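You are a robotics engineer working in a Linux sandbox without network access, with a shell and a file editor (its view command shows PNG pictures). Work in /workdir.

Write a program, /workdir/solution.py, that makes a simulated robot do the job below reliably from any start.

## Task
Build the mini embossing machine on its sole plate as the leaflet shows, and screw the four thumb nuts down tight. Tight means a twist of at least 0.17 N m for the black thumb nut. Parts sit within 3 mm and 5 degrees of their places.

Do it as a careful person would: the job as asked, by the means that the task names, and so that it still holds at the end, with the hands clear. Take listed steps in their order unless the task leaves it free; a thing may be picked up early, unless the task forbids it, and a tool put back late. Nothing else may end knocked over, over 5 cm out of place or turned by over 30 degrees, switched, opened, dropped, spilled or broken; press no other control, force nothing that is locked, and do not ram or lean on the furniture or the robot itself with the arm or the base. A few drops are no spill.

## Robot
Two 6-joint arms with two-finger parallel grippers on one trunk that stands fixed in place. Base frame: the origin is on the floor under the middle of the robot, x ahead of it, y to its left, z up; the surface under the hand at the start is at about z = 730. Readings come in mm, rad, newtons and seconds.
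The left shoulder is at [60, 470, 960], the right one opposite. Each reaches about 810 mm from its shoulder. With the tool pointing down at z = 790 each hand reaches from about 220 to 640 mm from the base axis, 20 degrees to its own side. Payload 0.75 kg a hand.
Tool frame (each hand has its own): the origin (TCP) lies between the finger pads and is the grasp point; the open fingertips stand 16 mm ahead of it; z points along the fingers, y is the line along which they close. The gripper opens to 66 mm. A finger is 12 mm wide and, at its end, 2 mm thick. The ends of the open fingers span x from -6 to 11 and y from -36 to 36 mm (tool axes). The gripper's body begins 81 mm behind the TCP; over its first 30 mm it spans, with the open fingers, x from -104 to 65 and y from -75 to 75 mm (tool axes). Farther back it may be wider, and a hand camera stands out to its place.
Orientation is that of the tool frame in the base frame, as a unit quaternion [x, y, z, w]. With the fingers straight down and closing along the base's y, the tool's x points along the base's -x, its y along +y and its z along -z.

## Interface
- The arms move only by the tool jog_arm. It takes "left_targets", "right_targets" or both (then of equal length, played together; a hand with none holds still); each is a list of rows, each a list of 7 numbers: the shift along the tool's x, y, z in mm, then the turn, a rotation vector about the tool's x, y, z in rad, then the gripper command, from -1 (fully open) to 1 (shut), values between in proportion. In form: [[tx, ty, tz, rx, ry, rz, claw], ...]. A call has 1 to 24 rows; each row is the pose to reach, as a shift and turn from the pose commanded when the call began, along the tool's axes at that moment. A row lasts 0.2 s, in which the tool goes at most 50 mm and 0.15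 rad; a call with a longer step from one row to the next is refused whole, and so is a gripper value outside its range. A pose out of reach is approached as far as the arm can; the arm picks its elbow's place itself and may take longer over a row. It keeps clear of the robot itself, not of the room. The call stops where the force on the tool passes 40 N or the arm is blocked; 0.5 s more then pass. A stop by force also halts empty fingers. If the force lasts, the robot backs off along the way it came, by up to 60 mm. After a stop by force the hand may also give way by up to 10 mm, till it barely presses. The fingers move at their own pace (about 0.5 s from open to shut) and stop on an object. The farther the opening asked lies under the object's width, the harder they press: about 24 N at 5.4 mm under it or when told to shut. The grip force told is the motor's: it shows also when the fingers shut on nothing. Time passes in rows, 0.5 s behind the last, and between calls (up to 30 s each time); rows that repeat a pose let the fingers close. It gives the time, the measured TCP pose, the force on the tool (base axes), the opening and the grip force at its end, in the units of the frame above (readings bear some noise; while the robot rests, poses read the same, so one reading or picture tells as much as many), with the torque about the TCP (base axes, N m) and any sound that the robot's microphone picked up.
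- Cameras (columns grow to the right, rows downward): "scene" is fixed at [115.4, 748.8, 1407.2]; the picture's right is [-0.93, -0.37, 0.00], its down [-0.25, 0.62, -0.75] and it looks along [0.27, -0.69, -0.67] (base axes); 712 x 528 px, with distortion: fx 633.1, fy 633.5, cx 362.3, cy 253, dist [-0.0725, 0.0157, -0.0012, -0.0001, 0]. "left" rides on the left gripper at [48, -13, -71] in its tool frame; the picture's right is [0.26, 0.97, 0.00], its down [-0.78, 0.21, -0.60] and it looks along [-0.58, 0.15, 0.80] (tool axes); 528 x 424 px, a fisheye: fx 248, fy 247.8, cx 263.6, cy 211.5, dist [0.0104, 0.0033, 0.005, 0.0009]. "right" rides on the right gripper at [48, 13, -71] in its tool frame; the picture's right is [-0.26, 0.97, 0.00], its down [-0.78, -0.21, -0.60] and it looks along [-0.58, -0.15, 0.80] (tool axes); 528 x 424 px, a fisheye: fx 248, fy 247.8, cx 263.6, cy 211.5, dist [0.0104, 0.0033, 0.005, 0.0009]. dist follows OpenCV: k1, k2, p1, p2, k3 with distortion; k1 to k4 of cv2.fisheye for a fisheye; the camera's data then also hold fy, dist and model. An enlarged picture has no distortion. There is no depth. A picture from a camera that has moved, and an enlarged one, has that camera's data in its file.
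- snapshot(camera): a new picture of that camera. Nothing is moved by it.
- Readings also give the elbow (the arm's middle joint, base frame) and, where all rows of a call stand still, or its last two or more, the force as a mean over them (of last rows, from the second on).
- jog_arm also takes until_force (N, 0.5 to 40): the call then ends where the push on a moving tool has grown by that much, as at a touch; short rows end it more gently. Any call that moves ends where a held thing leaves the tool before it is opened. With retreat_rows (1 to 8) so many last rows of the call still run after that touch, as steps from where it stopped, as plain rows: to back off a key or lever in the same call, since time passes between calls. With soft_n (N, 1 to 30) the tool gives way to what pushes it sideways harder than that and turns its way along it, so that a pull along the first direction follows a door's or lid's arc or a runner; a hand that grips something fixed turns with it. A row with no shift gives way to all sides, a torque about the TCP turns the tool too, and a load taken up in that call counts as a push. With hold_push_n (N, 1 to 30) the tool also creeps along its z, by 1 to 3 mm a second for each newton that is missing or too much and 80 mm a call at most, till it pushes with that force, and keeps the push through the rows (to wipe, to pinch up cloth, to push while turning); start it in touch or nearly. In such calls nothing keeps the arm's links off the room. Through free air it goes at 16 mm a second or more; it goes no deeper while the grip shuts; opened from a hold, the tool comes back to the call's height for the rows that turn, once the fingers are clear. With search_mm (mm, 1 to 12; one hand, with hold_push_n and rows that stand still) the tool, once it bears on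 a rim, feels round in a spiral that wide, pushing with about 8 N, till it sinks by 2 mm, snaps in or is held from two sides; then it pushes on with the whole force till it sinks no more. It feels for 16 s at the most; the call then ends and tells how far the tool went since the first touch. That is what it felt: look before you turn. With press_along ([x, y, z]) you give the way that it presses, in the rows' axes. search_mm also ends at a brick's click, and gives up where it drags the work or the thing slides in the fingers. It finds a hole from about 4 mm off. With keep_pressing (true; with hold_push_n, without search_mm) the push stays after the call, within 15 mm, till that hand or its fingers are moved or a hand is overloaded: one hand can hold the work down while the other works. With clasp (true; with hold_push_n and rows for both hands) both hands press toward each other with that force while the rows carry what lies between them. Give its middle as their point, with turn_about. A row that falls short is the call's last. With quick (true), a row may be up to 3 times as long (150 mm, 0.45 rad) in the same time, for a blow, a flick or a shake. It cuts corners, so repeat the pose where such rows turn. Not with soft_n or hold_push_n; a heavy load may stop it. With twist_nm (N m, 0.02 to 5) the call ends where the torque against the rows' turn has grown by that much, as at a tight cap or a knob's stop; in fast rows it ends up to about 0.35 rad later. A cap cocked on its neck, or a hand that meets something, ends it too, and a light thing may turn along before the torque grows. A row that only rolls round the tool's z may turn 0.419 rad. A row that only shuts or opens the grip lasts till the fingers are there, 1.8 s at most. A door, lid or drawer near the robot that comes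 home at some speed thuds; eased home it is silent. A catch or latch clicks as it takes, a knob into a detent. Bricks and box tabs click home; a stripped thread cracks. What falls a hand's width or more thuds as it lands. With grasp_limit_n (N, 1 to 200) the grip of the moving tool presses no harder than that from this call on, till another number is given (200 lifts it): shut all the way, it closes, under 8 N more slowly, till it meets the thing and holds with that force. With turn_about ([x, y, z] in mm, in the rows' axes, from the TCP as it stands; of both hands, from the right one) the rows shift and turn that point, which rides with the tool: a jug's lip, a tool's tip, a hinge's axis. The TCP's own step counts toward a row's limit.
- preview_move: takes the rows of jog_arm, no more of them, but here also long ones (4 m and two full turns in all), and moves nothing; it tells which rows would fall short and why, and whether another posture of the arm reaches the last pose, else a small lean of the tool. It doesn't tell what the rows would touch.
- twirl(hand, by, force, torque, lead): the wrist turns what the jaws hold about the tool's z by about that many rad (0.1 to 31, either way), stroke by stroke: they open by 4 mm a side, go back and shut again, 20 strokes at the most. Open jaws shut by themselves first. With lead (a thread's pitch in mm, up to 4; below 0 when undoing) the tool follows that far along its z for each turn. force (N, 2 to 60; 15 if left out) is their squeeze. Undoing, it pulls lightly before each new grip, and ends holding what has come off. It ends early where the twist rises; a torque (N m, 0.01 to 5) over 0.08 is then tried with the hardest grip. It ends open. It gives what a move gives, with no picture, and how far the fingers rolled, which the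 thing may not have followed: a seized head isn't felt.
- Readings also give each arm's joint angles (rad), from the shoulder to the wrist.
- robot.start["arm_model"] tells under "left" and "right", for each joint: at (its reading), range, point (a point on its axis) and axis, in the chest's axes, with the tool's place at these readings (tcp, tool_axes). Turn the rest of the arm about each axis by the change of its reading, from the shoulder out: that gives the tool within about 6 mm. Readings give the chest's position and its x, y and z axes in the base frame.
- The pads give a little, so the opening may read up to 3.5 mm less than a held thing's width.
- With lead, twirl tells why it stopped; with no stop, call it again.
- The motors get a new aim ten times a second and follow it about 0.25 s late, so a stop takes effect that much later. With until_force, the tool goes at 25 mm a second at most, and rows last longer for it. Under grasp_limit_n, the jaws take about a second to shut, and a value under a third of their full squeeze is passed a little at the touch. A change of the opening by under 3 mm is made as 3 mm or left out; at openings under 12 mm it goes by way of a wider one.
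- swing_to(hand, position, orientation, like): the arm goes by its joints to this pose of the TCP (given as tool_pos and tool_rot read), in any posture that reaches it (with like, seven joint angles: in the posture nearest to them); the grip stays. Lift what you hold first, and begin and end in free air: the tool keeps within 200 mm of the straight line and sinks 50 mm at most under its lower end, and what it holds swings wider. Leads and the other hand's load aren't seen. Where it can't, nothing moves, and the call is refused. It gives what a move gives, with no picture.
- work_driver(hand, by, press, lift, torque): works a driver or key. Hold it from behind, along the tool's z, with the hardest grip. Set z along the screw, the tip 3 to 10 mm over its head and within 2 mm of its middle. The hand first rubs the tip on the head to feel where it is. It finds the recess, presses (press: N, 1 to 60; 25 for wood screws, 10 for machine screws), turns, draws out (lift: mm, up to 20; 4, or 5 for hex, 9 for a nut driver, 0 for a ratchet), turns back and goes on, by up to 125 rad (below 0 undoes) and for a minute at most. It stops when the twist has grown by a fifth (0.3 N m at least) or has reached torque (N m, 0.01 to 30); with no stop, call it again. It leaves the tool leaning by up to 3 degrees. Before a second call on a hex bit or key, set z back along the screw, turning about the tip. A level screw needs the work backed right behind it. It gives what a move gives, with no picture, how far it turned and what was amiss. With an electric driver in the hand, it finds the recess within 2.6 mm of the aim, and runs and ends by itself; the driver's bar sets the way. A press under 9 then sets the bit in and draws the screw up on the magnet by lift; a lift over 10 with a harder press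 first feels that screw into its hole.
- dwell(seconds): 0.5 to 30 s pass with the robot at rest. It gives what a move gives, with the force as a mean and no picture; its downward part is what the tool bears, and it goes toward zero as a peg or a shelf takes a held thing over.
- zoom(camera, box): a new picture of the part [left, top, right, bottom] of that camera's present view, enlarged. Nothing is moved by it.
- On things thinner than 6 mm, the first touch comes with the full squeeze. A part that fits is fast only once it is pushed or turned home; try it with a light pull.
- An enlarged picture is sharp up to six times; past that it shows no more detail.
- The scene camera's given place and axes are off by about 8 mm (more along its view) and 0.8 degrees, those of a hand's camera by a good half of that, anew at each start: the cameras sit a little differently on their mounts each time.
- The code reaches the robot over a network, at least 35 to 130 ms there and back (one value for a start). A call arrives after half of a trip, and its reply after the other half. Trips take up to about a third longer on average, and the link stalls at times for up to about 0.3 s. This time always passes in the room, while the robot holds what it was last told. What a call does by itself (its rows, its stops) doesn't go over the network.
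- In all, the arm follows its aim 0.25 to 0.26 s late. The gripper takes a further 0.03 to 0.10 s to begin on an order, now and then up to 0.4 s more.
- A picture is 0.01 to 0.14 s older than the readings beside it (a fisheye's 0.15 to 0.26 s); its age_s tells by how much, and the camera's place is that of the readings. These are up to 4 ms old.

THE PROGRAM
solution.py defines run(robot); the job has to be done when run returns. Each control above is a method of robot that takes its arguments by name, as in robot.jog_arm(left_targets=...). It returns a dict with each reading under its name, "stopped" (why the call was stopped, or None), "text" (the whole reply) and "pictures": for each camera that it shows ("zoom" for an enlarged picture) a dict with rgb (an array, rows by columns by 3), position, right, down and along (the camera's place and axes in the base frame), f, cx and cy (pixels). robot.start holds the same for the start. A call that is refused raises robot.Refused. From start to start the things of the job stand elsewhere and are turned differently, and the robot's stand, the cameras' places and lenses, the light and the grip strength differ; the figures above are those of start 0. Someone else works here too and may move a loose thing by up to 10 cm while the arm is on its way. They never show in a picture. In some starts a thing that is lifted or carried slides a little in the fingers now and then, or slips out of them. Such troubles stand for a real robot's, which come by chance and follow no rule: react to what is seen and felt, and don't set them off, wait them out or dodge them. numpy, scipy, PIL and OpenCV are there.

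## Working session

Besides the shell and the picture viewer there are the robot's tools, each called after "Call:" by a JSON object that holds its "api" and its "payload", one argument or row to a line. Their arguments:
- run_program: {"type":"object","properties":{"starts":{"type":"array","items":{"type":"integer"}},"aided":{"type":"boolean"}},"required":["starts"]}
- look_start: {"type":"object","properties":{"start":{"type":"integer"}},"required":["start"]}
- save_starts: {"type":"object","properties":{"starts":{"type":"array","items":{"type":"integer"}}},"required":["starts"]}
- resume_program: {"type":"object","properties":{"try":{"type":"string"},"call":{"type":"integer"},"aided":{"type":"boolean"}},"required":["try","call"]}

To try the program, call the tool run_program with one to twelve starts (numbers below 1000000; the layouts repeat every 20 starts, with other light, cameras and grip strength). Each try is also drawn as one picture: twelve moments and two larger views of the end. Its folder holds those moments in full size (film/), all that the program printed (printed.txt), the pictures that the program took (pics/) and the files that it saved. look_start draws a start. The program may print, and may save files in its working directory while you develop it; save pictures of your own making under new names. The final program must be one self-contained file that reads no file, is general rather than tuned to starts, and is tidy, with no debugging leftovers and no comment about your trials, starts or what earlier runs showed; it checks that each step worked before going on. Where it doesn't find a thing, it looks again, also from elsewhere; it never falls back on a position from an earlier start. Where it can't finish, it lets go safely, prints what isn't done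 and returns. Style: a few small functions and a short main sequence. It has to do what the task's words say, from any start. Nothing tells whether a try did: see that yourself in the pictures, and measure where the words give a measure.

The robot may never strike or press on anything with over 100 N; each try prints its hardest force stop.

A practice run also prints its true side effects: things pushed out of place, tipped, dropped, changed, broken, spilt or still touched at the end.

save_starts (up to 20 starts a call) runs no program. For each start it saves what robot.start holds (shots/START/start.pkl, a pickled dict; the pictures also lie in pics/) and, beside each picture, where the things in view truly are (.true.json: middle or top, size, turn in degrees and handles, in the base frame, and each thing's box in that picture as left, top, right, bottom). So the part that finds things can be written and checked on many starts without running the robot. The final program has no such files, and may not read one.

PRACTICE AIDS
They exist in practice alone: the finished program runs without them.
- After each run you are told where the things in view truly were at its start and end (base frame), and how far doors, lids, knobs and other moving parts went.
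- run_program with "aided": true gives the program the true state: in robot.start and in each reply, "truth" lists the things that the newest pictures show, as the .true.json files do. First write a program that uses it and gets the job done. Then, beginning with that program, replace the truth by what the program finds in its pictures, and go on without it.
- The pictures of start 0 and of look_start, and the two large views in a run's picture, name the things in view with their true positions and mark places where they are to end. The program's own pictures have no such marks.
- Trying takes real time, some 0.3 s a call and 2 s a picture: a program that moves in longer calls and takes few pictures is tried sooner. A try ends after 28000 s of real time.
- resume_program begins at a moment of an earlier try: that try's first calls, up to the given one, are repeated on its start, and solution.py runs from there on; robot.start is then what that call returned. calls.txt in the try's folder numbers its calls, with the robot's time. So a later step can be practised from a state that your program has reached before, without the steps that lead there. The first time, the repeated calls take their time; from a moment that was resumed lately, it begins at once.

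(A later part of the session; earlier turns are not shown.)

```bash
cd /workdir; cat src/e_finding.py src/f_fitting.py
```

```text
# ---------------------------------------------------------------- finding things

def edge_maps(rgb, slack):
    """For eight directions, how clearly an edge runs that way near each pixel. Thin bright lines don't count."""
    image = blur(cv2.morphologyEx(blur(np.sqrt(rgb + np.float32(8)), .5), cv2.MORPH_OPEN, np.ones((3, 3))), .6)
    gx, gy = slope(image, 1, 0), slope(image, 0, 1)
    xx, yy, xy = (gx * gx).sum(2), (gy * gy).sum(2), (gx * gy).sum(2)
    rise, direction, maps = np.hypot(xx - yy, 2 * xy), np.arctan2(2 * xy, xx - yy), []
    for angle in np.arange(8) * np.pi / 8:
        across = np.array([round(np.cos(angle)), -round(np.sin(angle))])
        crest = (rise >= np.roll(rise, across, (0, 1))) & (rise >= np.roll(rise, -across, (0, 1)))
        clear = crest * rise / (rise + .12) * np.clip(-2.5 * np.cos(direction - 2 * angle) - 1.3, 0, 1)
        maps.append(blur(cv2.dilate(clear.astype(np.float32), np.ones((slack, slack))), .6))
    return np.array(maps)


def find_plate(picture):
    """The grid crossing on which the sole plate stands, if the picture shows it."""
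    maps, eye = edge_maps(picture.rgb, 5), picture.camera[:3, 3]
    crossings = np.round(eye / GRID) * GRID * [1, 1, 0] + GRID * lattice(range(-10, 11), range(-10, 11), (0,))
    index = PLATE.edges(300 * Z)
    index = index[PLATE.middles[index, 2] < 11]
    pixels, ends = (picture.project(crossings[:, None] + PLATE.middles[index] + k * PLATE.steps[index]) for k in (0, 1))
    bins = np.round(np.arctan2(*(ends - pixels).T[::-1]).T * 8 / np.pi).astype(int) % 8
    seen = ((pixels >= 0) & (pixels < np.array(maps.shape[:0:-1]) - 1)).all(-1)
    u, v = (pixels.round().astype(int) * seen[..., None]).transpose(2, 0, 1)
    scores = (maps[bins, v, u] * seen).mean(1)
    second, best = np.sort(scores)[-2:]
    return crossings[scores.argmax()] if best > .45 and best > 1.25 * second else None


def calibrate(arm):
    """Finds the sole plate, makes it the origin, and learns the arm's errors from a round of views."""
    sign = np.sign(arm.shoulder[1])
    for spot in ((0, 30), (50, -50), (-50, 110), (60, 60), (-60, -50), (0, 180), (0, -130)):
        if arm.view([spot[0], sign * spot[1], 0], 250):
            picture = arm.snapshot()
            plate = find_plate(picture) if fit_grid(picture, rough=True) else None
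            if plate is not None:
                break
    else:
        raise Trouble(f'the {arm.side} camera does not find the sole plate')
    arm.expected[:3] -= plate
    arm.errors = arm.expected.copy()
    arm.fixes = [(arm.joints, pose(-plate) @ picture.camera)]
    for spot in ((-110, 60), (0, 140), (-80, 250), (40, 260), (-110, 150), (-40, 60), (-20, 200), (-100, 220), (0, 100)):
        arm.calibrate(afresh=True)
        if len(arm.fixes) == 7:
            return
        if arm.view([spot[0], sign * spot[1], 0], 250, unlike=[joints for joints, _ in arm.fixes]):
            picture = arm.snapshot()
            if fit_grid(picture, rough=True):
                arm.fixes.append((arm.joints, picture.camera))
    raise Trouble(f'the {arm.side} camera does not see the grid')


Match = collections.namedtuple('Match', 'evidence share place')
LYING = np.diag([5, 5, .3, .002, .002, .15])
FREE = np.diag([5, 5, 8, .15, .15, .15])


def find_edges(picture, shape, place, reach):
    """For the shape's visible edge pieces: where they are, their normals and lengths in the picture,
    and how far off and how clear the best edge within reach (pixels) is."""
    index = shape.edges(apply(inv(place), picture.camera[:3, 3]))
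    points = apply(place, shape.middles[index])
    pixels = picture.project(points)
    along = picture.project(points + shape.steps[index] @ place[:3, :3].T) - pixels
    good = picture.shows(points) & (norm(along, axis=1) > .5)
    if good.sum() < 8:
        return None
    points, pixels, along = points[good], pixels[good], along[good]
    normals, offsets = unit(along)[:, ::-1] * [1, -1], np.arange(-reach - 2, reach + 3)
    spots = (pixels[:, None, None] + normals[:, None, None] * offsets[:, None, None]
             + along[:, None, None] * np.linspace(-.4, .4, 5)[:, None]).astype(np.float32).reshape(len(points), -1, 2)
    values = cv2.remap(picture.tones, spots, None, cv2.INTER_LINEAR, borderMode=cv2.BORDER_REPLICATE)
    values = values.reshape(len(points), -1, 5, 3).mean(2)
    rise = np.where(shape.thin[index[good], None], 3 * (values[:, 2:] + values[:, :-2] - 2 * values[:, 1:-1]).sum(2).clip(0),
                    norm(values[:, 2:] - values[:, :-2], axis=2))
    before, here, after = rise[:, :-2], rise[:, 1:-1], rise[:, 2:]
    peak = (here > before) & (here >= after)
    offsets = offsets[2:-2] + peak * .5 * (before - after) / np.minimum(before - 2 * here + after, -1e-6)
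    clear = peak * np.tanh((here / .45) ** 2)
    best = np.arange(len(points)), (clear * here ** .25 * np.exp(-(offsets / reach) ** 2)).argmax(1)
    return points, normals, norm(along, axis=1), offsets[best], clear[best], shape.drawn[index[good]]


def fit(picture, shape, start, spread, reaches=(12, 8, 6, 4, 3, 3)):
    """Moves a shape from its start pose till its edges lie on the picture's. The spread (6 x n) holds the likely
    shifts and turns about the shape's middle, in world axes. Gives the pose and the share of edges borne out."""
    middle, moved, place = apply(start, shape.middle), np.zeros(spread.shape[1]), start
    for reach in reaches:
        found = find_edges(picture, shape, place, reach)
        if found is None:
            return Match(-1e3, 0, start)
        points, normals, lengths, offsets, clear, drawn = found
        pixels = picture.project(points)
        slopes = np.stack([((picture.project(points + .1 * axis) - pixels) * normals).sum(1) * 10 for axis in (X, Y, Z)], 1)
        jacobian, step = np.c_[slopes, np.cross(points - apply(place, shape.middle), slopes)] @ spread, 0 * moved
        for _ in range(6):
            errors = offsets - jacobian @ step
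            weight = clear * lengths.clip(max=12) / 12 / (1 + (errors / reach * 2.5) ** 2) ** 2 * (3 / reach) ** 2
            step += np.linalg.solve(jacobian.T * weight @ jacobian + np.eye(len(step)), jacobian.T * weight @ errors - moved - step)
        moved += step
        place = pose(middle + spread[:3] @ moved, spread[3:] @ moved) @ pose(-middle) @ start
    across, along = (abs(((pixels[:, None] - pixels) * way).sum(2)) for way in (normals, normals[:, ::-1] * [1, -1]))
    crowd = (np.exp(-(across / 2.5) ** 2) * (1 - along / lengths).clip(0)).sum(1)
    lengths = lengths / crowd * norm(middle - picture.camera[:3, 3]) / picture.focal[0]
    borne = (clear * np.exp(-(errors / 2) ** 2)) @ lengths
    return Match(borne - np.where(drawn, .25, .4) @ lengths, borne / lengths.sum(), place)


def colour_maps(rgb, grey):
    """How well colours suit each paint, from 0 to 1, given the colour of the mat."""
    r, g, b = np.moveaxis(np.log((rgb + 4.) / (grey + 4.)), -1, 0)
    warmth, light = r - b, (r + g + b) / 3
    rules = {'teal': -warmth - .25, 'orange': np.minimum(warmth - .5, 2 * (r - g - .27)),
             'cream': np.minimum(.33 - abs(warmth - .08), light + .6), 'steel': .35 - abs(warmth),
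             'black': np.minimum(.45 - abs(warmth), -.25 - light), 'wood': np.minimum(warmth - .17, light + .8)}
    return {name: np.clip(.5 + 5 * rule, 0, 1) for name, rule in rules.items()}


class Plan:
    """A picture redrawn as if from straight above."""

    def __init__(self, picture, middle, half, step):
        self.eye, self.step, self.corner = picture.camera[:3, 3], step, middle[:2] - half
        size = int(2 * half / step)
        self.spots = np.dstack([np.indices((size, size)).T * step + self.corner, np.zeros((size, size))])
        pixels = picture.project(self.spots).astype(np.float32)
        self.rgb = cv2.remap(blur(picture.rgb, max(.5, step * picture.focal[0] / self.eye[2] / 2.5)), pixels, None, cv2.INTER_LINEAR)
        seen = picture.shows(self.spots[1::3, 1::3].reshape(-1, 3)).astype(np.float32)
        self.seen = cv2.resize(seen.reshape(int(len(seen) ** .5), -1), (size, size)) > .9
        self.edges = np.where(self.seen, edge_maps(self.rgb, 3), np.float32(.25))
        self.colours = colour_maps(blur(self.rgb.astype(np.float32), 1), picture.grey)

    def guesses(self, kind, count):
        """The poses at which the outline of a kind of part, seen from above, fits best."""
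        found, size = [], len(self.rgb)
        for rest in kind.found_in:
            index = kind.shape.edges(apply(inv(rest), 1e4 * Z))
            points, steps = apply(rest, kind.shape.middles[index]), kind.shape.steps[index] @ rest[:3, :3].T
            height = np.median(points[:, 2])
            keep = (abs(points[:, 2] - height) < 8) & (norm(steps[:, :2], axis=1) > .7) & ~kind.shape.drawn[index]
            points, steps = points[keep], steps[keep]
            scale = self.eye[2] / (self.eye[2] - height + 5) / self.step
            reach = int(norm(points[:, :2], axis=1).max() * scale) + 2
            edges = [np.pad(edges, reach, constant_values=.25) for edges in self.edges]
            paint = np.pad(np.where(self.seen, self.colours[kind.colour], .5).astype(np.float32), reach, constant_values=.5)
            best, yaws = np.zeros((size, size), np.float32), np.zeros((size, size))
            for yaw in np.arange(0, 180, 6 if reach * self.step > 25 else 20):
                turned, run = apply(spin(Z, yaw), points)[:, :2] * scale, apply(spin(Z, yaw), steps)
                bins = np.round(np.arctan2(run[:, 1], run[:, 0]) * 8 / np.pi).astype(int) % 8
                score = sum(edges[k][v:v + size, u:u + size] for k, (u, v) in zip(bins, turned.round().astype(int) + reach))
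                inner = (turned[::4] * .6).round().astype(int) + reach
                score *= sum(paint[v:v + size, u:u + size] for u, v in inner) / len(inner) / len(bins)
                yaws[score > best], best = yaw, np.maximum(best, score)
            peaks = np.argwhere((best == cv2.dilate(best, np.ones((9, 9)))) & (best > .3) & self.seen)
            for v, u in sorted(peaks, key=lambda peak: -best[tuple(peak)])[:count]:
                spots = [self.eye + (self.spots[v, u] - self.eye) * (1 - (height + level) / self.eye[2]) - height * Z
                         for level in (0, TABLE)]
                spot = spots[int(ground(spots[0]) < 0)]
                found.append((best[v, u], pose(spot, np.radians(yaws[v, u]) * Z) @ rest))
        return sorted(found, key=lambda guess: -guess[0])


def paint(picture, kind, place):
    """How well the colour at a pose suits a kind of part, from 0 to 1."""
    points = apply(place, (kind.shape.skin[::3] + kind.shape.middle * .25) / 1.25)
    pixels = picture.project(points)[picture.shows(points)].round().astype(int)
    colours = picture.rgb[pixels[:, 1], pixels[:, 0]]
    return colour_maps(colours, picture.grey)[kind.colour].mean() if len(colours) > len(points) / 3 else 0


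def ways_to_lie(kind, rest, spot):
    """Poses in which a part may rest at a spot: flat on the mat or the table, or leaning off the board's edge."""
    inside, ways = np.r_[spot[:2] - BOARD[0], BOARD[1] - spot[:2]], [(0, ground(spot))]
    if abs(inside.min()) < 15 + norm(kind.shape.corners - kind.shape.middle, axis=1).max():
        ways = [(0, 0), *((tilt, TABLE) for tilt in (0, 12, 22, 32)[:4 if kind.tips else 1])]
    for tilt, level in ways:
        poses = combos(spin([-Y, X, Y, -X][inside.argmin()], tilt), spin(Z, np.arange(0, 360, 15 if kind is NUT else 5)), rest)
        sunk = apply(poses, kind.shape.corners)[..., 2].min(1) * (tilt > 0)
        yield from np.split(pose((level - sunk)[:, None] * Z) @ poses, 4)


def sweep(picture, kind, spot, reach=14):
    """Slides the outline of a part, resting in each of its ways, over the picture near a spot. Gives the best poses."""
    shape, eye, pixel = kind.shape, picture.camera[:3, 3], picture.project(spot)
    shrink = (.8 if kind is NUT else 1.5) * picture.focal[0] / norm(spot - eye)
    small = cv2.resize(picture.rgb, None, fx=1 / shrink, fy=1 / shrink, interpolation=cv2.INTER_AREA)
    seen = picture.shows(picture.on_level((lattice(*map(range, small.shape[:2]))[:, ::-1] + .5) * shrink, spot[2]))
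    painted = cv2.dilate(colour_maps(small, picture.grey)[kind.colour], np.ones((3, 3)))
    maps = np.pad((edge_maps(small, 2) * (.3 + .7 * painted) - .25) * seen.reshape(small.shape[:2]), [(0, 0)] + [(2 * reach + 1,) * 2] * 2)
    windows = np.lib.stride_tricks.sliding_window_view(maps, (2 * reach + 1,) * 2, axis=(1, 2))

    def slide(place):
        middle = apply(place, shape.middle)
        place = pose(picture.on_level(pixel, middle[2]) - middle) @ place
        index = shape.edges(apply(inv(place), eye))
        index = index[~shape.drawn[index] | (kind is NUT)]
        index = index[::len(index) // 70 + 1]
        a, b = (picture.project(apply(place, shape.middles[index] + k * shape.steps[index])) / shrink for k in (0, 1))
        bins = np.round(np.arctan2(*(b - a).T[::-1]) * 8 / np.pi).astype(int) % 8
        u, v = (a.astype(int) + reach + 1).clip(0, np.array(windows.shape[2:0:-1]) - 1).T
        score = np.tensordot(norm(b - a, axis=1) / norm(b - a, axis=1).sum(), windows[bins, v, u], 1)
        shift = (np.array(np.unravel_index(score.argmax(), score.shape)[::-1]) - reach) * shrink
        return score.max(), pose(picture.on_level(pixel + shift, middle[2]) - picture.on_level(pixel, middle[2])) @ place

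    for k, rest in enumerate(kind.found_in):
        found = [max(map(slide, poses), key=lambda entry: entry[0]) for poses in ways_to_lie(kind, rest, spot)]
        yield from (place for _, place in sorted(found, key=lambda entry: -entry[0])[:3 if k else 10])


def best_of(matches):
    return max(matches, key=lambda match: match.evidence)


def identify(picture, kind, spot, known=()):
    """The best match for a kind of part near a spot: lying flat in one of its ways, or else at a slant."""
    def refine(starts, spread):
        matches = [fit(picture, kind.shape, place, spread, (8, 6, 4, 3, 3)) for place in starts]
        return matches + [fit(picture, kind.shape, best_of(matches).place @ twin, spread, (5, 4, 3, 3)) for twin in kind.twins]

    flat = refine([*known, *sweep(picture, kind, spot)], LYING)
    best = best_of(flat)
    if kind.tips:
        slanted = best_of(refine([match.place for match in sorted(flat, key=lambda match: -match.evidence)[:12]], FREE))
        best = slanted if slanted.evidence > best.evidence + .6 * len(kind.shape.middles) ** .5 else best
    return best._replace(share=best.share * min(1, 1.5 * paint(picture, kind, best.place)))
```

```bash
cd /workdir; cat src/g_bench.py src/h_planning.py
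```

```text
# ---------------------------------------------------------------- what stands where

CLEAR, SURE, LIKELY = .76, .63, .5
VIEWS = (-90, 90), (60, 110), (50, 330), (-100, 340)
MORE_VIEWS = (-20, 220), (-20, 440), (-170, 220), (0, 0), (110, 220), (-180, 30), (-150, 480), (80, 480), (-20, 580)
BOARD_RIM = Shape([prism(lattice(*BOARD.T), -1, 0)]).middles


class Part:
    def __init__(self, kind, place, share=1.):
        self.kind, self.place, self.share = kind, place, share
        self.middle, self.skin = apply(place, kind.shape.middle), apply(place, kind.shape.skin)
        self.cells = set(map(tuple, np.round(self.skin[:, :2] / 5)))

    def overlaps(self, other):
        return len(self.cells & other.cells) > .4 * min(len(self.cells), len(other.cells))


def cradle(part):
    """Points on the wooden cradle of a roller that lies in one."""
    height = part.place[2, 3]
    if part.kind.colour != 'steel' or height < 18:
        return np.zeros((0, 3))
    across = np.cross(part.place[:3, 1], Z)
    points = lattice(range(-18, 19, 4), (-47, -42, -37, 37, 42, 47), np.arange(height + 6, 0, -5))
    return points @ [across, part.place[:3, 1], Z] + part.place[:3, 3] * [1, 1, 0]


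def find_pegs(plan):
    """Points on the small wooden pegs that stand on the mat."""
    wood = (plan.colours['wood'] > .5) & plan.seen
    _, _, stats, centres = cv2.connectedComponentsWithStats(wood.astype(np.uint8))
    spots = np.insert(centres[(stats[:, cv2.CC_STAT_AREA] > 3) & (stats[:, 2:4].max(1) < 10)] * plan.step + plan.corner, 2, 0, axis=1)
    spots += (plan.eye - spots) * 5 / plan.eye[2]
    spots = spots[(ground(spots + 6) == 0) & (ground(spots - 6) == 0) & (norm(spots - plan.eye, axis=1) < 1.35 * plan.eye[2])]
    return (spots[:, None] * [1, 1, 0] + prism(ring(3, 6), 3, 7)).reshape(-1, 3)


class Bench:
    """The arms, the loose parts, the parts that are built in, and what else is in the way."""

    def __init__(self, robot):
        self.arms = Arm(robot, 'left'), Arm(robot, 'right')
        self.sightings, self.built, self.pegs, self.cradles = [], [], np.zeros((0, 3)), np.zeros((0, 3))

    def use(self, arm):
        """Makes room for an arm."""
        self.arms[arm is self.arms[0]].park()
        return arm

    def obstacles(self, without=None):
        parts = [part.skin for part in self.loose + self.built if part is not without]
        return np.vstack([PLATE.skin, BOARD_RIM, self.pegs, self.cradles, *parts]).astype(np.float32)

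    def close_up(self, arm, point, span=150):
        """An enlarged picture that knows what the machine hides in it."""
        picture = arm.zoom(point, span)
        if norm(point[:2]) < 180:
            picture.blockers += [(PLATE, np.eye(4)), *((part.kind.shape, part.place) for part in self.built)]
        return picture

    @property
    def loose(self):
        """The best sightings that go together. The roller with the crank comes first, as it holds the plain one's shape."""
        ranked, parts = sorted(self.sightings, key=lambda part: -part.share), []
        for part in [part for part in ranked if part.kind is CRANKED][:1] + ranked:
            if sum(other.kind is part.kind for other in parts + self.built) < part.kind.count and not any(map(part.overlaps, parts)):
                parts.append(part)
        return parts

    def forget(self, part):
        self.sightings = [other for other in self.sightings if not other.overlaps(part)]

    def missing(self, kind, share=SURE):
        return kind.count - sum(part.kind is kind and part.share > share for part in self.loose + self.built)

    def scan(self, spot, kinds=KINDS, unlike=False):
        """Looks down on a spot and notes the pegs and the parts of these kinds around it."""
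        arm = self.use(self.arms[int(spot[1] < 0)])
        if not arm.view([*spot, 0], 270, unlike=[arm.joints] * unlike):
            return
        picture = arm.look()
        plan = Plan(picture, np.array([*spot, 0]), 190, 1.6)
        self.pegs = np.vstack([self.pegs, find_pegs(plan)])
        for kind in kinds:
            tried = [part for part in self.loose if part.share > CLEAR and part.kind is not PLAIN]
            for score, place in plan.guesses(kind, 5) if self.missing(kind, CLEAR) else ():
                guess = Part(kind, place)
                if score > .44 and (abs(guess.middle[:2]) > (73, 56)).any() and not any(map(guess.overlaps, tried)):
                    match = identify(self.close_up(arm, guess.middle, 90 if kind is NUT else 170), kind, guess.middle)
                    tried.append(guess)
                    if match.share > LIKELY:
                        self.sightings.append(Part(kind, match.place, match.share))

    def find(self, kind, near):
        """The loose parts of a kind; while some are missing, it looks round, from near a point outward."""
        spots = [(x, sign * y) for x, y in VIEWS + MORE_VIEWS for sign in (1, -1)]
        for spot in [near[:2], *sorted(spots, key=lambda spot: norm(spot - near[:2]))]:
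            if not self.missing(kind):
                break
            self.scan(spot, [kind], unlike=True)
        found = [part for part in self.loose if part.kind is kind]
        if not found:
            raise Trouble(f'no {kind.name} is to be seen')
        return found

    def survey(self):
        for arm, sign in zip(self.arms, (1, -1)):
            calibrate(self.use(arm))
            for x, y in VIEWS:
                self.scan((x, sign * y))
        for kind in KINDS:
            doubtful = min(self.loose, key=lambda part: (part.kind is not kind, part.share), default=None)
            self.find(kind, doubtful.middle if doubtful else 0 * X)
        self.cradles = np.vstack([cradle(part) for part in self.loose])


# ---------------------------------------------------------------- planning

EXTRA_MOVE = 4
FIRST_TURN = 90
PAD = TIP - 5 * Z
SKEWS = lattice((-24, -12, 0, 12, 24), (0,), (-30, -15, 0, 15, 30))
Hold = collections.namedtuple('Hold', 'tool opening place seat')


def clearance(tool, opening, points):
    """How far the hand is from the nearest of the points; below zero where it meets them."""
    local = apply(inv(tool).astype(np.float32), points)
    x, y, back = abs(local[:, 0] - TIP[0]), abs(local[:, 1]) - opening / 2, TIP[2] - local[:, 2]
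    fingers = np.max([-back, x - np.minimum(4.5 + .35 * back, 29), .115 * back - y, y - np.minimum(2 + .49 * back, 28.5)], 0)
    body = local[back > 65]
    return min(fingers.min(initial=99), np.maximum(HAND_BOXES[:, :1] - body, body - HAND_BOXES[:, 1:]).max(2).min(initial=99))


@functools.cache
def usable_grasps(kind):
    """The grasps in which only the pads touch the part, their widths, and a toll for being off its middle."""
    skin, pads = kind.shape.skin.astype(np.float32), apply(kind.grasps, PAD[None])[:, 0]
    good = np.array([clearance(grasp, min(width + 8, OPEN), skin) > 2.5 for grasp, width in zip(kind.grasps, kind.widths)])
    tolls = (norm(pads - kind.shape.middle * (kind is not CRANKED), axis=1) / 40) ** 2 + kind.tolls
    return kind.grasps[good], kind.widths[good], tolls[good]


def awkwardness(arm, ways):
    """What it costs an arm to take its tool through a few poses, for many such ways at once."""
    joints = arm.solve(ways)
    slack = np.minimum(joints - LIMITS[0], LIMITS[1] - joints).min((0, -1))
    smooth = abs(np.diff(joints, axis=0)).max((0, -1)) < 1.2
    return np.where(smooth & (slack > 0), .15 / (slack.clip(0) + .05), np.inf)


class Placement:
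    """A place for a part, as poses that all do, with what each grasp costs each arm in each of them.
    The ways are further poses that the part must be able to take. Obstacles are checked only on demand."""

    def __init__(self, arms, ways, grasps, obstacles, spares, toll=0, skews=np.eye(4), seats=None):
        self.poses, (self.grasps, self.widths, _), self.spares, self.seats = ways[0], grasps, spares, seats
        self.skews = np.broadcast_to(skews, self.poses.shape)
        self.obstacles = obstacles[norm(obstacles[:, :2] - self.poses[:, :2, 3].mean(0), axis=1) < 280]
        self.backdrop = max(162, self.poses[0, 0, 3] + 45)
        heights = (self.poses[:, None, 2:3] @ self.grasps @ self.skews[:, None])[:, :, 0]
        n, g = np.nonzero(heights[..., 2] < .05)
        lowest = (heights[n, g, :3] @ hand_corners(self.widths.min()).T).min(1) + heights[n, g, 3]
        n, g = (index[lowest > ground(self.poses[:, :3, 3]).min()] for index in (n, g))
        posture = 3 * (1 + heights[n, g, 2]) + .5 * (-heights[n, g, 0]).clip(0) + np.broadcast_to(toll, len(self.poses))[n]
        tools = np.array(ways)[:, n] @ (self.grasps[g] @ self.skews[n])
        self.costs = np.full((len(arms), len(self.grasps), len(self.poses)), np.inf, np.float32)
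        self.costs[:, g, n] = [awkwardness(arm, tools) + posture for arm in arms]
        self.best, self.holds = self.costs.min(2), {}

    def room(self, tool, opening):
        corners = apply(tool, hand_corners(opening))
        room = min(1 + 1.5 * (corners[:, 2] - ground(corners)).min(), (self.backdrop + .3 * corners[:, 2] - corners[:, 0]).min(), 9)
        return room if room < 1 else min(room, clearance(tool, opening, self.obstacles[self.obstacles[:, 2] > corners[:, 2].min() - 9]))

    def hold(self, arm, g):
        """An arm's best hold with a grasp, now with the obstacles taken into its cost."""
        while np.isfinite(self.best[arm, g]) and (g, n := self.costs[arm, g].argmin()) not in self.holds:
            tool = self.poses[n] @ self.grasps[g] @ self.skews[n]
            room, opening = max(((self.room(tool, opening), opening) for opening in np.minimum(self.widths[g] + self.spares, OPEN)),
                                key=lambda entry: entry[0])
            self.costs[:, g, n] += 8 / (room + 1) - .8 if room > 1 else np.inf
            self.holds[g, n] = Hold(tool, opening, self.poses[n], None if self.seats is None else self.seats[n])
            self.best[:, g] = self.costs[:, g].min(1)
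        return self.holds.get((g, self.costs[arm, g].argmin()))


def lying(arms, part, grasps, obstacles, skews=np.zeros((1, 3))):
    """Where a part lies. Fingers that come at a skew turn it as they shut."""
    poses = np.repeat(part.place @ part.kind.same, len(skews), axis=0)
    skews = np.tile(skews, (len(part.kind.same), 1))
    rise = max(50, ROD_TOP + 10 - part.skin[:, 2].min()) if (abs(part.middle[:2]) < (73, 56)).all() else 50
    return Placement(arms, [poses, pose(rise * Z) @ poses], grasps, np.vstack([obstacles, part.skin], dtype=np.float32),
                     np.array([10, 18, 30][:2 + skews.any()]), norm(skews, axis=1) / 6, pose(PAD, np.radians(skews)) @ pose(-PAD))


def entry_height(kind):
    """The height from which a part goes straight down to its seat."""
    return ROD_TOP + 10 + 11 * (kind.colour == 'steel')


def seated(arms, kind, seats, grasps, obstacles):
    """Seats in the machine. Where the hand can't go all the way, the part may be let go a little higher."""
    lifts = np.array([lift for lift in kind.lifts if lift == kind.lifts[0] or seats[0][2, 3] + lift < ROD_TOP - 10])
    poses = combos(pose(np.outer(lifts, Z)), seats, kind.same)
    ways = [poses, pose((entry_height(kind) - poses[:, 2, 3:]) * Z) @ poses]
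    if kind is NUT:
        ways += [poses @ spin(Z, -FIRST_TURN * share) for share in (.5, 1)]
    toll = np.repeat((lifts - lifts[0]) / kind.lifts[-1] * 6, len(poses) // len(lifts))
    return Placement(arms, ways, grasps, obstacles, np.array([6]), toll, seats=combos([np.eye(4)] * len(lifts), seats, kind.same))


def stopovers(arms, kind, grasps, obstacles):
    """Free places on the mat in front of the plate, where a part can be set down and taken anew."""
    tree, spots = KDTree(obstacles[obstacles[:, 2] > 1, :2]), lattice(range(-145, -115, 7), range(-140, 141, 10), (0,))
    room, found = tree.query(spots[:, :2])[0].clip(max=60) - abs(spots[:, 1]) / 10, []
    for _ in range(2):
        spot = spots[room.argmax()]
        room[norm(spots - spot, axis=1) < 50] = -np.inf
        for rest, yaw in itertools.product(kind.rests, range(0, 360, 30)):
            poses = pose(spot, np.radians(yaw) * Z) @ rest @ kind.same
            skin = apply(poses[0], kind.shape.skin)
            if tree.query(skin[:, :2])[0].min() > 10 and not any(gap(poses, other.poses[0])[0].min() + gap(poses, other.poses[0])[1].min() < 1 for other in found):
                found.append(Placement(arms, [poses, pose(50 * Z) @ poses], grasps, obstacles, np.array([14]), 2 * (skin[:, 2].max() > 60)))
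    return found


def route(start, goal, stops, tolls):
    """The cheapest way from one placement to another, by two stops at most: its cost, and its first arm, grasp and placement."""
    places = [goal, *stops]
    for _ in range(1000):
        costs, known = np.array([place.best for place in places]) + tolls, sum(len(place.holds) for place in [start, *places])
        onward = [np.r_[0, np.full(len(stops), np.inf)]]
        for _ in range(2):
            arriving = (costs + onward[-1][:, None, None]).min(0)
            onward.append(np.r_[0, (costs[1:] + arriving).min((1, 2)) + EXTRA_MOVE])
        here, leaving, legs = start, start.best + tolls, []
        for rest in onward[::-1]:
            totals = (leaving + costs + rest[:, None, None]).reshape(len(places), -1)
            k = totals.min(1).argmin()
            options = [divmod(index, len(tolls)) for index in np.argsort(totals[k])[:25] if np.isfinite(totals[k, index])]
            if not options:
                return np.inf, None, None, None
            legs.append((totals[k].min(), *options[0], places[k]))
            for option in options:
                if places[k].hold(*option) and np.isfinite(places[k].best[option]):
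                    here.hold(*option)
            here, leaving = places[k], costs[k]
            if here is goal:
                break
        if known == sum(len(place.holds) for place in [start, *places]):
            return legs[0]
    return np.inf, None, None, None


def plan_pick(bench, part, seats):
    """The arm, hold and grasp with which to take a part toward one of its seats, or None."""
    kind, obstacles, grasps = part.kind, bench.obstacles(without=part), usable_grasps(part.kind)
    start, goal = lying(bench.arms, part, grasps, obstacles), seated(bench.arms, kind, seats, grasps, obstacles)
    cost, arm, g, place = route(start, goal, [], grasps[2])
    if cost > 2 * EXTRA_MOVE:
        stops = stopovers(bench.arms, kind, grasps, obstacles)
        cost, arm, g, place = route(start, goal, stops, grasps[2])
        if cost > 5 * EXTRA_MOVE and kind.tips:
            start = lying(bench.arms, part, grasps, obstacles, SKEWS)
            cost, arm, g, place = route(start, goal, stops, grasps[2])
    bench.dev = cost, place and place.hold(arm, g), place and grasps[1][g]  # DEV
    return place and (bench.arms[arm], start.hold(arm, g), grasps[0][g])
```

```bash
cd /workdir; cat dev.py devrun.py explib.py solution.py; cat t35.py
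```

```text
import numpy as np,pickle
np.set_printoptions(precision=2,suppress=True,linewidth=200)
import glob
def source(): return ''.join(open(f).read() for f in sorted(glob.glob('/workdir/src/*.py')))
def load():
    import types,sys
    open('/workdir/machine.py','w').write(source()); sys.modules.pop('machine',None)
    import machine; return machine
class Fake:
    def __init__(s,n): s.start=pickle.load(open(f'/workdir/shots/{n}/start.pkl','rb'))


import json,cv2,os,time,signal,traceback
class Proxy:
    """counts calls, so that logged pictures can be matched with pics/NNN_*.png"""
    def __init__(s,robot): s.r=robot; s.start=robot.start; s.Refused=robot.Refused; s.n=0; s.t=0; s.last=robot.start
    def __getattr__(s,name):
        def f(**kw):
            s.n+=1; out=getattr(s.r,name)(**kw); s.t=out.get('time_s',s.t); s.last=out; return out
        return f
PICS=[]; TAG=['']
def hook(m,robot,seconds):
    def stop(*a): raise SystemExit('watchdog')
    signal.signal(signal.SIGALRM,stop); signal.alarm(seconds)
    P=Proxy(robot)
    for name in ('snapshot','zoom'):
        def wrap(f,name=name):
            def g(arm,*a,**k):
                p=f(arm,*a,**k); p.n=P.n; p.file=f'{P.n:03d}_{"zoom" if name=="zoom" else arm.side}'
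                PICS.append(dict(file=p.file,side=arm.side,tag=TAG[0],camera=p.camera,opening=arm.width,tool=arm.tool,joints=arm.joints,ref=__import__('weakref').ref(p))); return p
            return g
        setattr(m.Arm,name,wrap(getattr(m.Arm,name)))
    look=m.Arm.look
    def look2(arm):
        p=look(arm); PICS[-1].update(camera=p.camera,tool=arm.tool); return p
    m.Arm.look=look2
    return P
def save(**extra): pickle.dump(dict(pics=[{k:v for k,v in p.items() if k!='ref'} for p in PICS],**extra),open('log.pkl','wb'))
def log(run):
    L=pickle.load(open(f'/workdir/runs/{run}/log.pkl','rb'))
    files=sorted([f[:-5] for f in glob.glob(f'/workdir/runs/{run}/pics/*.json') if '/000_' not in f and '.true' not in f],key=lambda f:int(f.split('/')[-1].split('_')[0]))
    assert len(files)>=len(L['pics']),(len(files),len(L['pics']))
    for e,f in zip(L['pics'],files[len(files)-len(L['pics']):]): e['path']=f; e['run']=run
    return L
def picture(m,e):
    f=e['path']; d=json.load(open(f+'.json')); d['rgb']=cv2.imread(f+'.png')[:,:,::-1].copy()
    p=m.Picture(d,e['camera']); p.entry=e; p.blockers=[(sh,e['tool']@m.pose(sg*e['opening']/2*m.Y)) for sg,sh in m.FINGERS.items()]; return p
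def checkpoint(robot,name,state):
    import copyreg
    class P(pickle.Pickler):
        def persistent_id(s,o): return 'robot' if isinstance(o,Proxy) else None
    with open(f'state_{robot.n}.pkl','wb') as f: P(f).dump(state)
    print(f'[checkpoint {name}: call {robot.n}, t={robot.t:.0f}]')
def restore(robot,run,call):
    class U(pickle.Unpickler):
        def persistent_load(s,i): return robot
    robot.n=call
    return U(open(f'/workdir/runs/{run}/state_{call}.pkl','rb')).load()
def things(n):
    from explib import true_plate
    out=[]
    for f in glob.glob(f'/workdir/shots/{n%20}/pics/*.true.json'):
        for t in json.load(open(f))['things']:
            if not any(o['name']==t['name'] and o['centre']==t['centre'] for o in out): out.append(t)
    for t in out: t['at']=np.array(t['centre'])-true_plate(n)
    return out
def draw(m,p,items,k=1,im=None,col=(0,0,255)):
    if im is None: im=cv2.resize(p.rgb[:,:,::-1],None,fx=k,fy=k,interpolation=cv2.INTER_CUBIC)
    for sh,T in items:
        i=sh.edges(m.apply(np.linalg.inv(T),p.camera[:3,3]))
        a,b=[(p.project(m.apply(T,sh.middles[i]+sg*sh.steps[i]*.3))+.5)*k-.5 for sg in(-1,1)]
        for u,v in zip(a,b):
            if np.abs(u).max()<5000 and np.abs(v).max()<5000: cv2.line(im,tuple((u*16).astype(int)),tuple((v*16).astype(int)),col,1,cv2.LINE_AA,4)
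    return im
if __name__=='__main__': load()
"""helpers for dev solutions"""
import sys,os,time,traceback
import dev,machine as m,numpy as np
from machine import *
from explib import start_no
NAME={'teal bearing block':TEAL,'cream bearing block':CREAM,'orange bearing block':ORANGE,'plain steel roller':PLAIN,'roller with crank':CRANKED,'cream feed bed':BED,'teal machine hood':HOOD,'black thumb nut':NUT}
def guarded(f,seconds=1500):
    def run(robot):
        robot=dev.hook(m,robot,seconds); t0=time.time(); dev.LOGF=open('log.txt','w',buffering=1); dev.ROBOT=robot
        try: f(robot)
        except BaseException as e:
            dev.LOGF.write(traceback.format_exc()); print('EXC',repr(e)[:150])
        finally:
            dev.save(); print('real',round(time.time()-t0),'cpu',round(time.process_time()))
    return run
def compare(b,n):
    out=[]; tr=[t for t in dev.things(n) if t['name'] in NAME]
    for p in b.loose:
        c=[t for t in tr if NAME[t['name']] is p.kind]; tilt=np.degrees(np.arccos(p.place[2,2].clip(-1,1)))
        if not c: continue
        t=min(c,key=lambda t:norm(t['at']-p.middle)); d=norm(t['at']-p.middle)
        if d>4 or p.share<.68 or min(abs(tilt-t['tilt']),abs(180-tilt-t['tilt']) if p.kind in(CREAM,) else 99)>7 and p.kind is not PLAIN: out.append(f'{p.kind.name[:6]} {p.share:.2f} d{d:.0f} tilt {tilt:.0f}/{t["tilt"]}')
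    return len(b.loose),out
import numpy as np, pickle, time
from scipy.spatial.transform import Rotation as Rot
np.set_printoptions(precision=2,suppress=True,linewidth=200)
def pose(R=np.eye(3),p=(0,0,0)):
    T=np.eye(4);T[:3,:3]=R;T[:3,3]=p;return T
def rot(v): return Rot.from_rotvec(v).as_matrix()
def rv(R): return Rot.from_matrix(R[:3,:3]).as_rotvec()
inv=np.linalg.inv
DOWN=np.diag([-1.,1,-1])
def down(p,yaw=0,pitch=0,roll=0): return pose(rot([0,0,np.radians(yaw)])@DOWN@rot([0,np.radians(pitch),0])@rot([np.radians(roll),0,0]),p)
LOG=[]
class Arm:
    def __init__(s,robot,side):
        s.robot,s.side=robot,side; s.take(robot.start); s.cmd=s.read.copy(); s.grip=-1
    def take(s,r):
        s.r=r; s.read=pose(Rot.from_quat(r[s.side+'_tool_rot']).as_matrix(),r[s.side+'_tool_pos']); s.q=np.array(r[s.side+'_joint angles']); s.f=np.array(r[s.side+'_wrist_force']); s.width=r[s.side+'_width']; return r
    def rows(s,rows,**kw):
        r=s.take(s.robot.jog_arm(**{s.side+'_targets':[list(map(float,x)) for x in rows]},**kw))
        s.cmd=s.cmd@pose(rot(rows[-1][3:6]),rows[-1][:3])
        if r['stopped']: print('STOP',r['stopped'])
        return r
    def go(s,T,grip=None,step=35,turn=.12,hold=1,**kw):
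        if grip is not None: s.grip=grip
        while True:
            D=inv(s.cmd)@T; t,w=D[:3,3],rv(D)
            n=int(max(1,np.ceil(np.linalg.norm(t)/step),np.ceil(np.linalg.norm(w)/turn)))
            m=min(n,24-hold)
            rows=[[*(t*k/n),*(w*k/n),s.grip] for k in range(1,m+1)]
            r=s.rows(rows+rows[-1:]*hold,**kw)
            if m==n or r['stopped']: return r
    def err(s):
        D=inv(s.cmd)@s.read
        return np.r_[s.read[:3,3]-s.cmd[:3,3],np.degrees(s.cmd[:3,:3]@rv(D))]
    def snap(s,tag='',box=None):
        r=s.robot.snapshot(camera=s.side) if box is None else s.robot.zoom(camera=s.side,box=box)
        p=list(r['pictures'].values())[0]
        LOG.append(dict(tag=tag,side=s.side,pic=p,read=s.read.copy(),cmd=s.cmd.copy(),q=s.q.copy(),width=s.width,box=box,truth=r.get('truth')))
        return p
def dump(): pickle.dump(LOG,open('log.pkl','wb'))
def look(target,dist,yaw,tilt,side):
    """tool pose whose camera axis meets target at dist; tilt=0: tool straight down"""
    T=down([0,0,0],yaw,tilt); sg=1 if side=='right' else -1
    c=np.array([48,13*sg,-71.]); a=np.array([-.58,-.15*sg,.8])
    T[:3,3]=np.array(target)-T[:3,:3]@(c+a*dist); return T

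UP,FORE,HAND,BEND=305.9,300.,200.,0.1974
def ik(side,T):
    """joint angles (6) for tool poses T (...,4,4), wrist distance"""
    sg=1 if side=='right' else -1
    R=T[...,:3,:3]; w=T[...,:3,3]-HAND*R[...,2]-[60,-470*sg,960]
    az=np.arctan2(w[...,1],w[...,0]); r=np.hypot(w[...,0],w[...,1]); d=np.linalg.norm(w,axis=-1)
    bend=np.arccos(np.clip((d*d-UP**2-FORE**2)/(2*UP*FORE),-1,1))
    el=np.arctan2(w[...,2],r)+np.arctan2(FORE*np.sin(bend),UP+FORE*np.cos(bend))
    fe=el-bend
    F=np.stack([np.cos(fe)*np.cos(az),np.cos(fe)*np.sin(az),np.sin(fe)],-1); Y=np.stack([-np.sin(az),np.cos(az),0*az],-1); D=np.cross(Y,F)
    dot=lambda a,b:(a*b).sum(-1)
    z=R[...,2]
    q6=np.arccos(np.clip(dot(z,F),-1,1)); q5=np.arctan2(dot(z,Y),dot(z,D)); q7=np.arctan2(dot(R[...,1],F),-dot(R[...,0],F))
    return np.stack([sg*az,np.pi/2-BEND-el,bend+BEND,sg*q5,q6,sg*q7],-1),d
def q7(q): return [float(x) for x in np.insert(q,2,0)]
def swing(A,T,like=True):
    q,d=ik(A.side,T)
    r=A.take(A.robot.swing_to(hand=A.side,position=T[:3,3].tolist(),orientation=Rot.from_matrix(T[:3,:3]).as_quat().tolist(),**({'like':q7(q)} if like else {})))
    A.cmd=T.copy(); return r

def fk(side,q):
    q=np.asarray(q,float); sg=1 if side=='right' else -1
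    def R(ax,a): return Rot.from_rotvec(np.asarray(a)[...,None]*np.eye(3)[ax]).as_matrix()
    A=R(2,sg*q[...,0])@R(1,q[...,1]+BEND-np.pi/2); B=A@R(1,q[...,2]-BEND)
    # forearm frame: x along the forearm, z up
    C=B@R(0,sg*q[...,3])@R(1,q[...,4])@R(0,sg*q[...,5])@np.array([[0,0,1.],[0,1,0],[-1,0,0]])
    T=np.zeros(q.shape[:-1]+(4,4)); T[...,3,3]=1; T[...,:3,:3]=C
    T[...,:3,3]=np.array([60,-470*sg,960.])+UP*A[...,0]+FORE*B[...,0]+HAND*C[...,2]
    return T

def follow(A,poses,**kw):
    """drive through dense read-frame poses, relative to the present reading"""
    poses=list(poses)
    while poses:
        rows=[np.zeros(6)]; D=inv(A.read)@np.array(poses); V=np.c_[D[:,:3,3],Rot.from_matrix(D[:,:3,:3]).as_rotvec()]
        k=0
        while k<len(V) and len(rows)<24:
            d=V[k:]-rows[-1]; far=(np.linalg.norm(d[:,:3],axis=1)>40)|(np.linalg.norm(d[:,3:],axis=1)>.14)|(np.linalg.norm(V[k:,3:],axis=1)>2.9)
            n=far.argmax() if far.any() else len(d)
            if n==0:
                if len(rows)>1: break
                rows.append(d[0]*.2); continue
            k+=n; rows.append(V[k-1])
        r=A.rows([[*v,A.grip] for v in rows[1:]+rows[-1:]],**kw)
        poses=poses[k:]
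        if r['stopped']: break
    return r
def jmove(A,T):
    q0,q1=ik(A.side,A.read)[0],ik(A.side,T)[0]
    n=int(np.abs(q1-q0).max()/.015)+2
    return follow(A,fk(A.side,np.linspace(q0,q1,n)[1:]))
def settle(A,T,n=3):
    for k in range(n):
        D=inv(A.read)@T
        if np.linalg.norm(D[:3,3])<.7 and np.linalg.norm(rv(D))<.006: break
        m=int(max(np.linalg.norm(D[:3,3])/30,np.linalg.norm(rv(D))/.1))+1
        A.rows([[*(D[:3,3]*min(1,j/m)),*(rv(D)*min(1,j/m)),A.grip] for j in range(1,m+3)])
def watchdog(seconds):
    import signal
    def stop(*a): raise SystemExit('watchdog')
    signal.signal(signal.SIGALRM,stop); signal.alarm(seconds)
PLATES={0:(415,5),8:(415,-95),3:(465,-45),12:(465,-45),4:(515,-95),18:(515,-45),**{k:(465,5) for k in (5,6,11,15,17)}}
def start_no():
    import os; return int(os.getcwd().split('start')[-1])
def true_plate(n=None): return np.array([*PLATES.get((start_no() if n is None else n)%20,(515,5)),747.])
import sys,os; os.environ['OPENBLAS_NUM_THREADS']='1'; sys.path.insert(0,'/workdir')
from devrun import *
@guarded
def run(robot):
    b=Bench(robot); b.survey(); dev.checkpoint(robot,'surveyed',b); print(*compare(b,start_no()))
"""offline feasibility on true layouts"""
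import dev; m=dev.load()
from devrun import *
from explib import true_plate
import re,glob,pickle
V=os.environ.get('V')
def bench(n):
    b=Bench(dev.Fake(n))
    for a in b.arms: a.errors[:3]=a.shoulder-true_plate(n)
    for t in dev.things(n):
        if t['name'] not in NAME: continue
        k=NAME[t['name']]; at=t['at'].copy(); R=spin(Z,t['yaw']+90); tilt=t['tilt']
        if k is PLAIN: pass
        elif k is NUT or tilt>60: R=R@spin(X,tilt)
        elif tilt>2:
            inside=np.r_[at[:2]-BOARD[0],BOARD[1]-at[:2]]; R=spin([-Y,X,Y,-X][inside.argmin()],tilt)@R
        p=Part(k,pose(at)@R@pose(-k.shape.middle),.9)
        if not any(q.kind is k and norm(q.middle-p.middle)<10 for q in b.sightings): b.sightings.append(p)
    b.cradles=np.vstack([cradle(p) for p in b.loose]); b.pegs=dev.restore(dev.Proxy(type('R',(),dict(start=None,Refused=None))),'019_start0',110).pegs
    return b
def lean(T): return np.degrees(np.arccos(-T[2,2].clip(-1,1)))
if __name__=='__main__':
  for n in map(int,sys.argv[1:]):
    b=bench(n); out=[]; t0=time.time()
    for kind,seats in LEAFLET:
        seats=list(seats)
        for part in sorted([p for p in b.loose if p.kind is kind],key=lambda p:-abs(p.middle[1])):
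            s=''
            for i in range(4):
                mv=plan_pick(b,part,seats)
                if mv is None:
                    s+=f' FAIL({part.middle.round()},tilt{lean(-part.place):.0f})'
                    b.forget(part); b.built.append(Part(kind,seats.pop())); break
                arm,take,grasp=mv; cost,put,width=b.dev; sk=np.degrees(vector(inv(take.place@grasp)@take.tool)[3:]).round()
                if i==0: s+=f'{kind.name[:2]}{cost:.0f}'
                s+=f' {arm.side[0].upper()}{width:.0f}:{lean(take.tool):.0f}>{lean(put.tool):.0f}'+(f'sk{sk[0]:.0f},{sk[2]:.0f}o{take.opening:.0f}' if sk.any() else '')
                b.forget(part)
                if put.seat is not None:
                    lift=put.place[2,3]-put.seat[2,3]
                    if kind is not NUT and lift>.1: s+=f'^{lift:.0f}'
                    b.built.append(Part(kind,put.seat)); seats=[x for x in seats if norm((apply(x,kind.shape.middle)-b.built[-1].middle))>5]; break
                part=Part(kind,put.place,.9); b.sightings.append(part)
                if part.skin[:,2].max()>60: s+='E'
            out.append(s if s[0]!=' ' else kind.name[:2]+s)
    print(n,len(b.built),f'{time.time()-t0:.0f}s',' | '.join(o for o in out if V or 'FAIL' in o or 'sk' in o or 'E' in o or int(o[2:].split()[0])>11),flush=True)
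```

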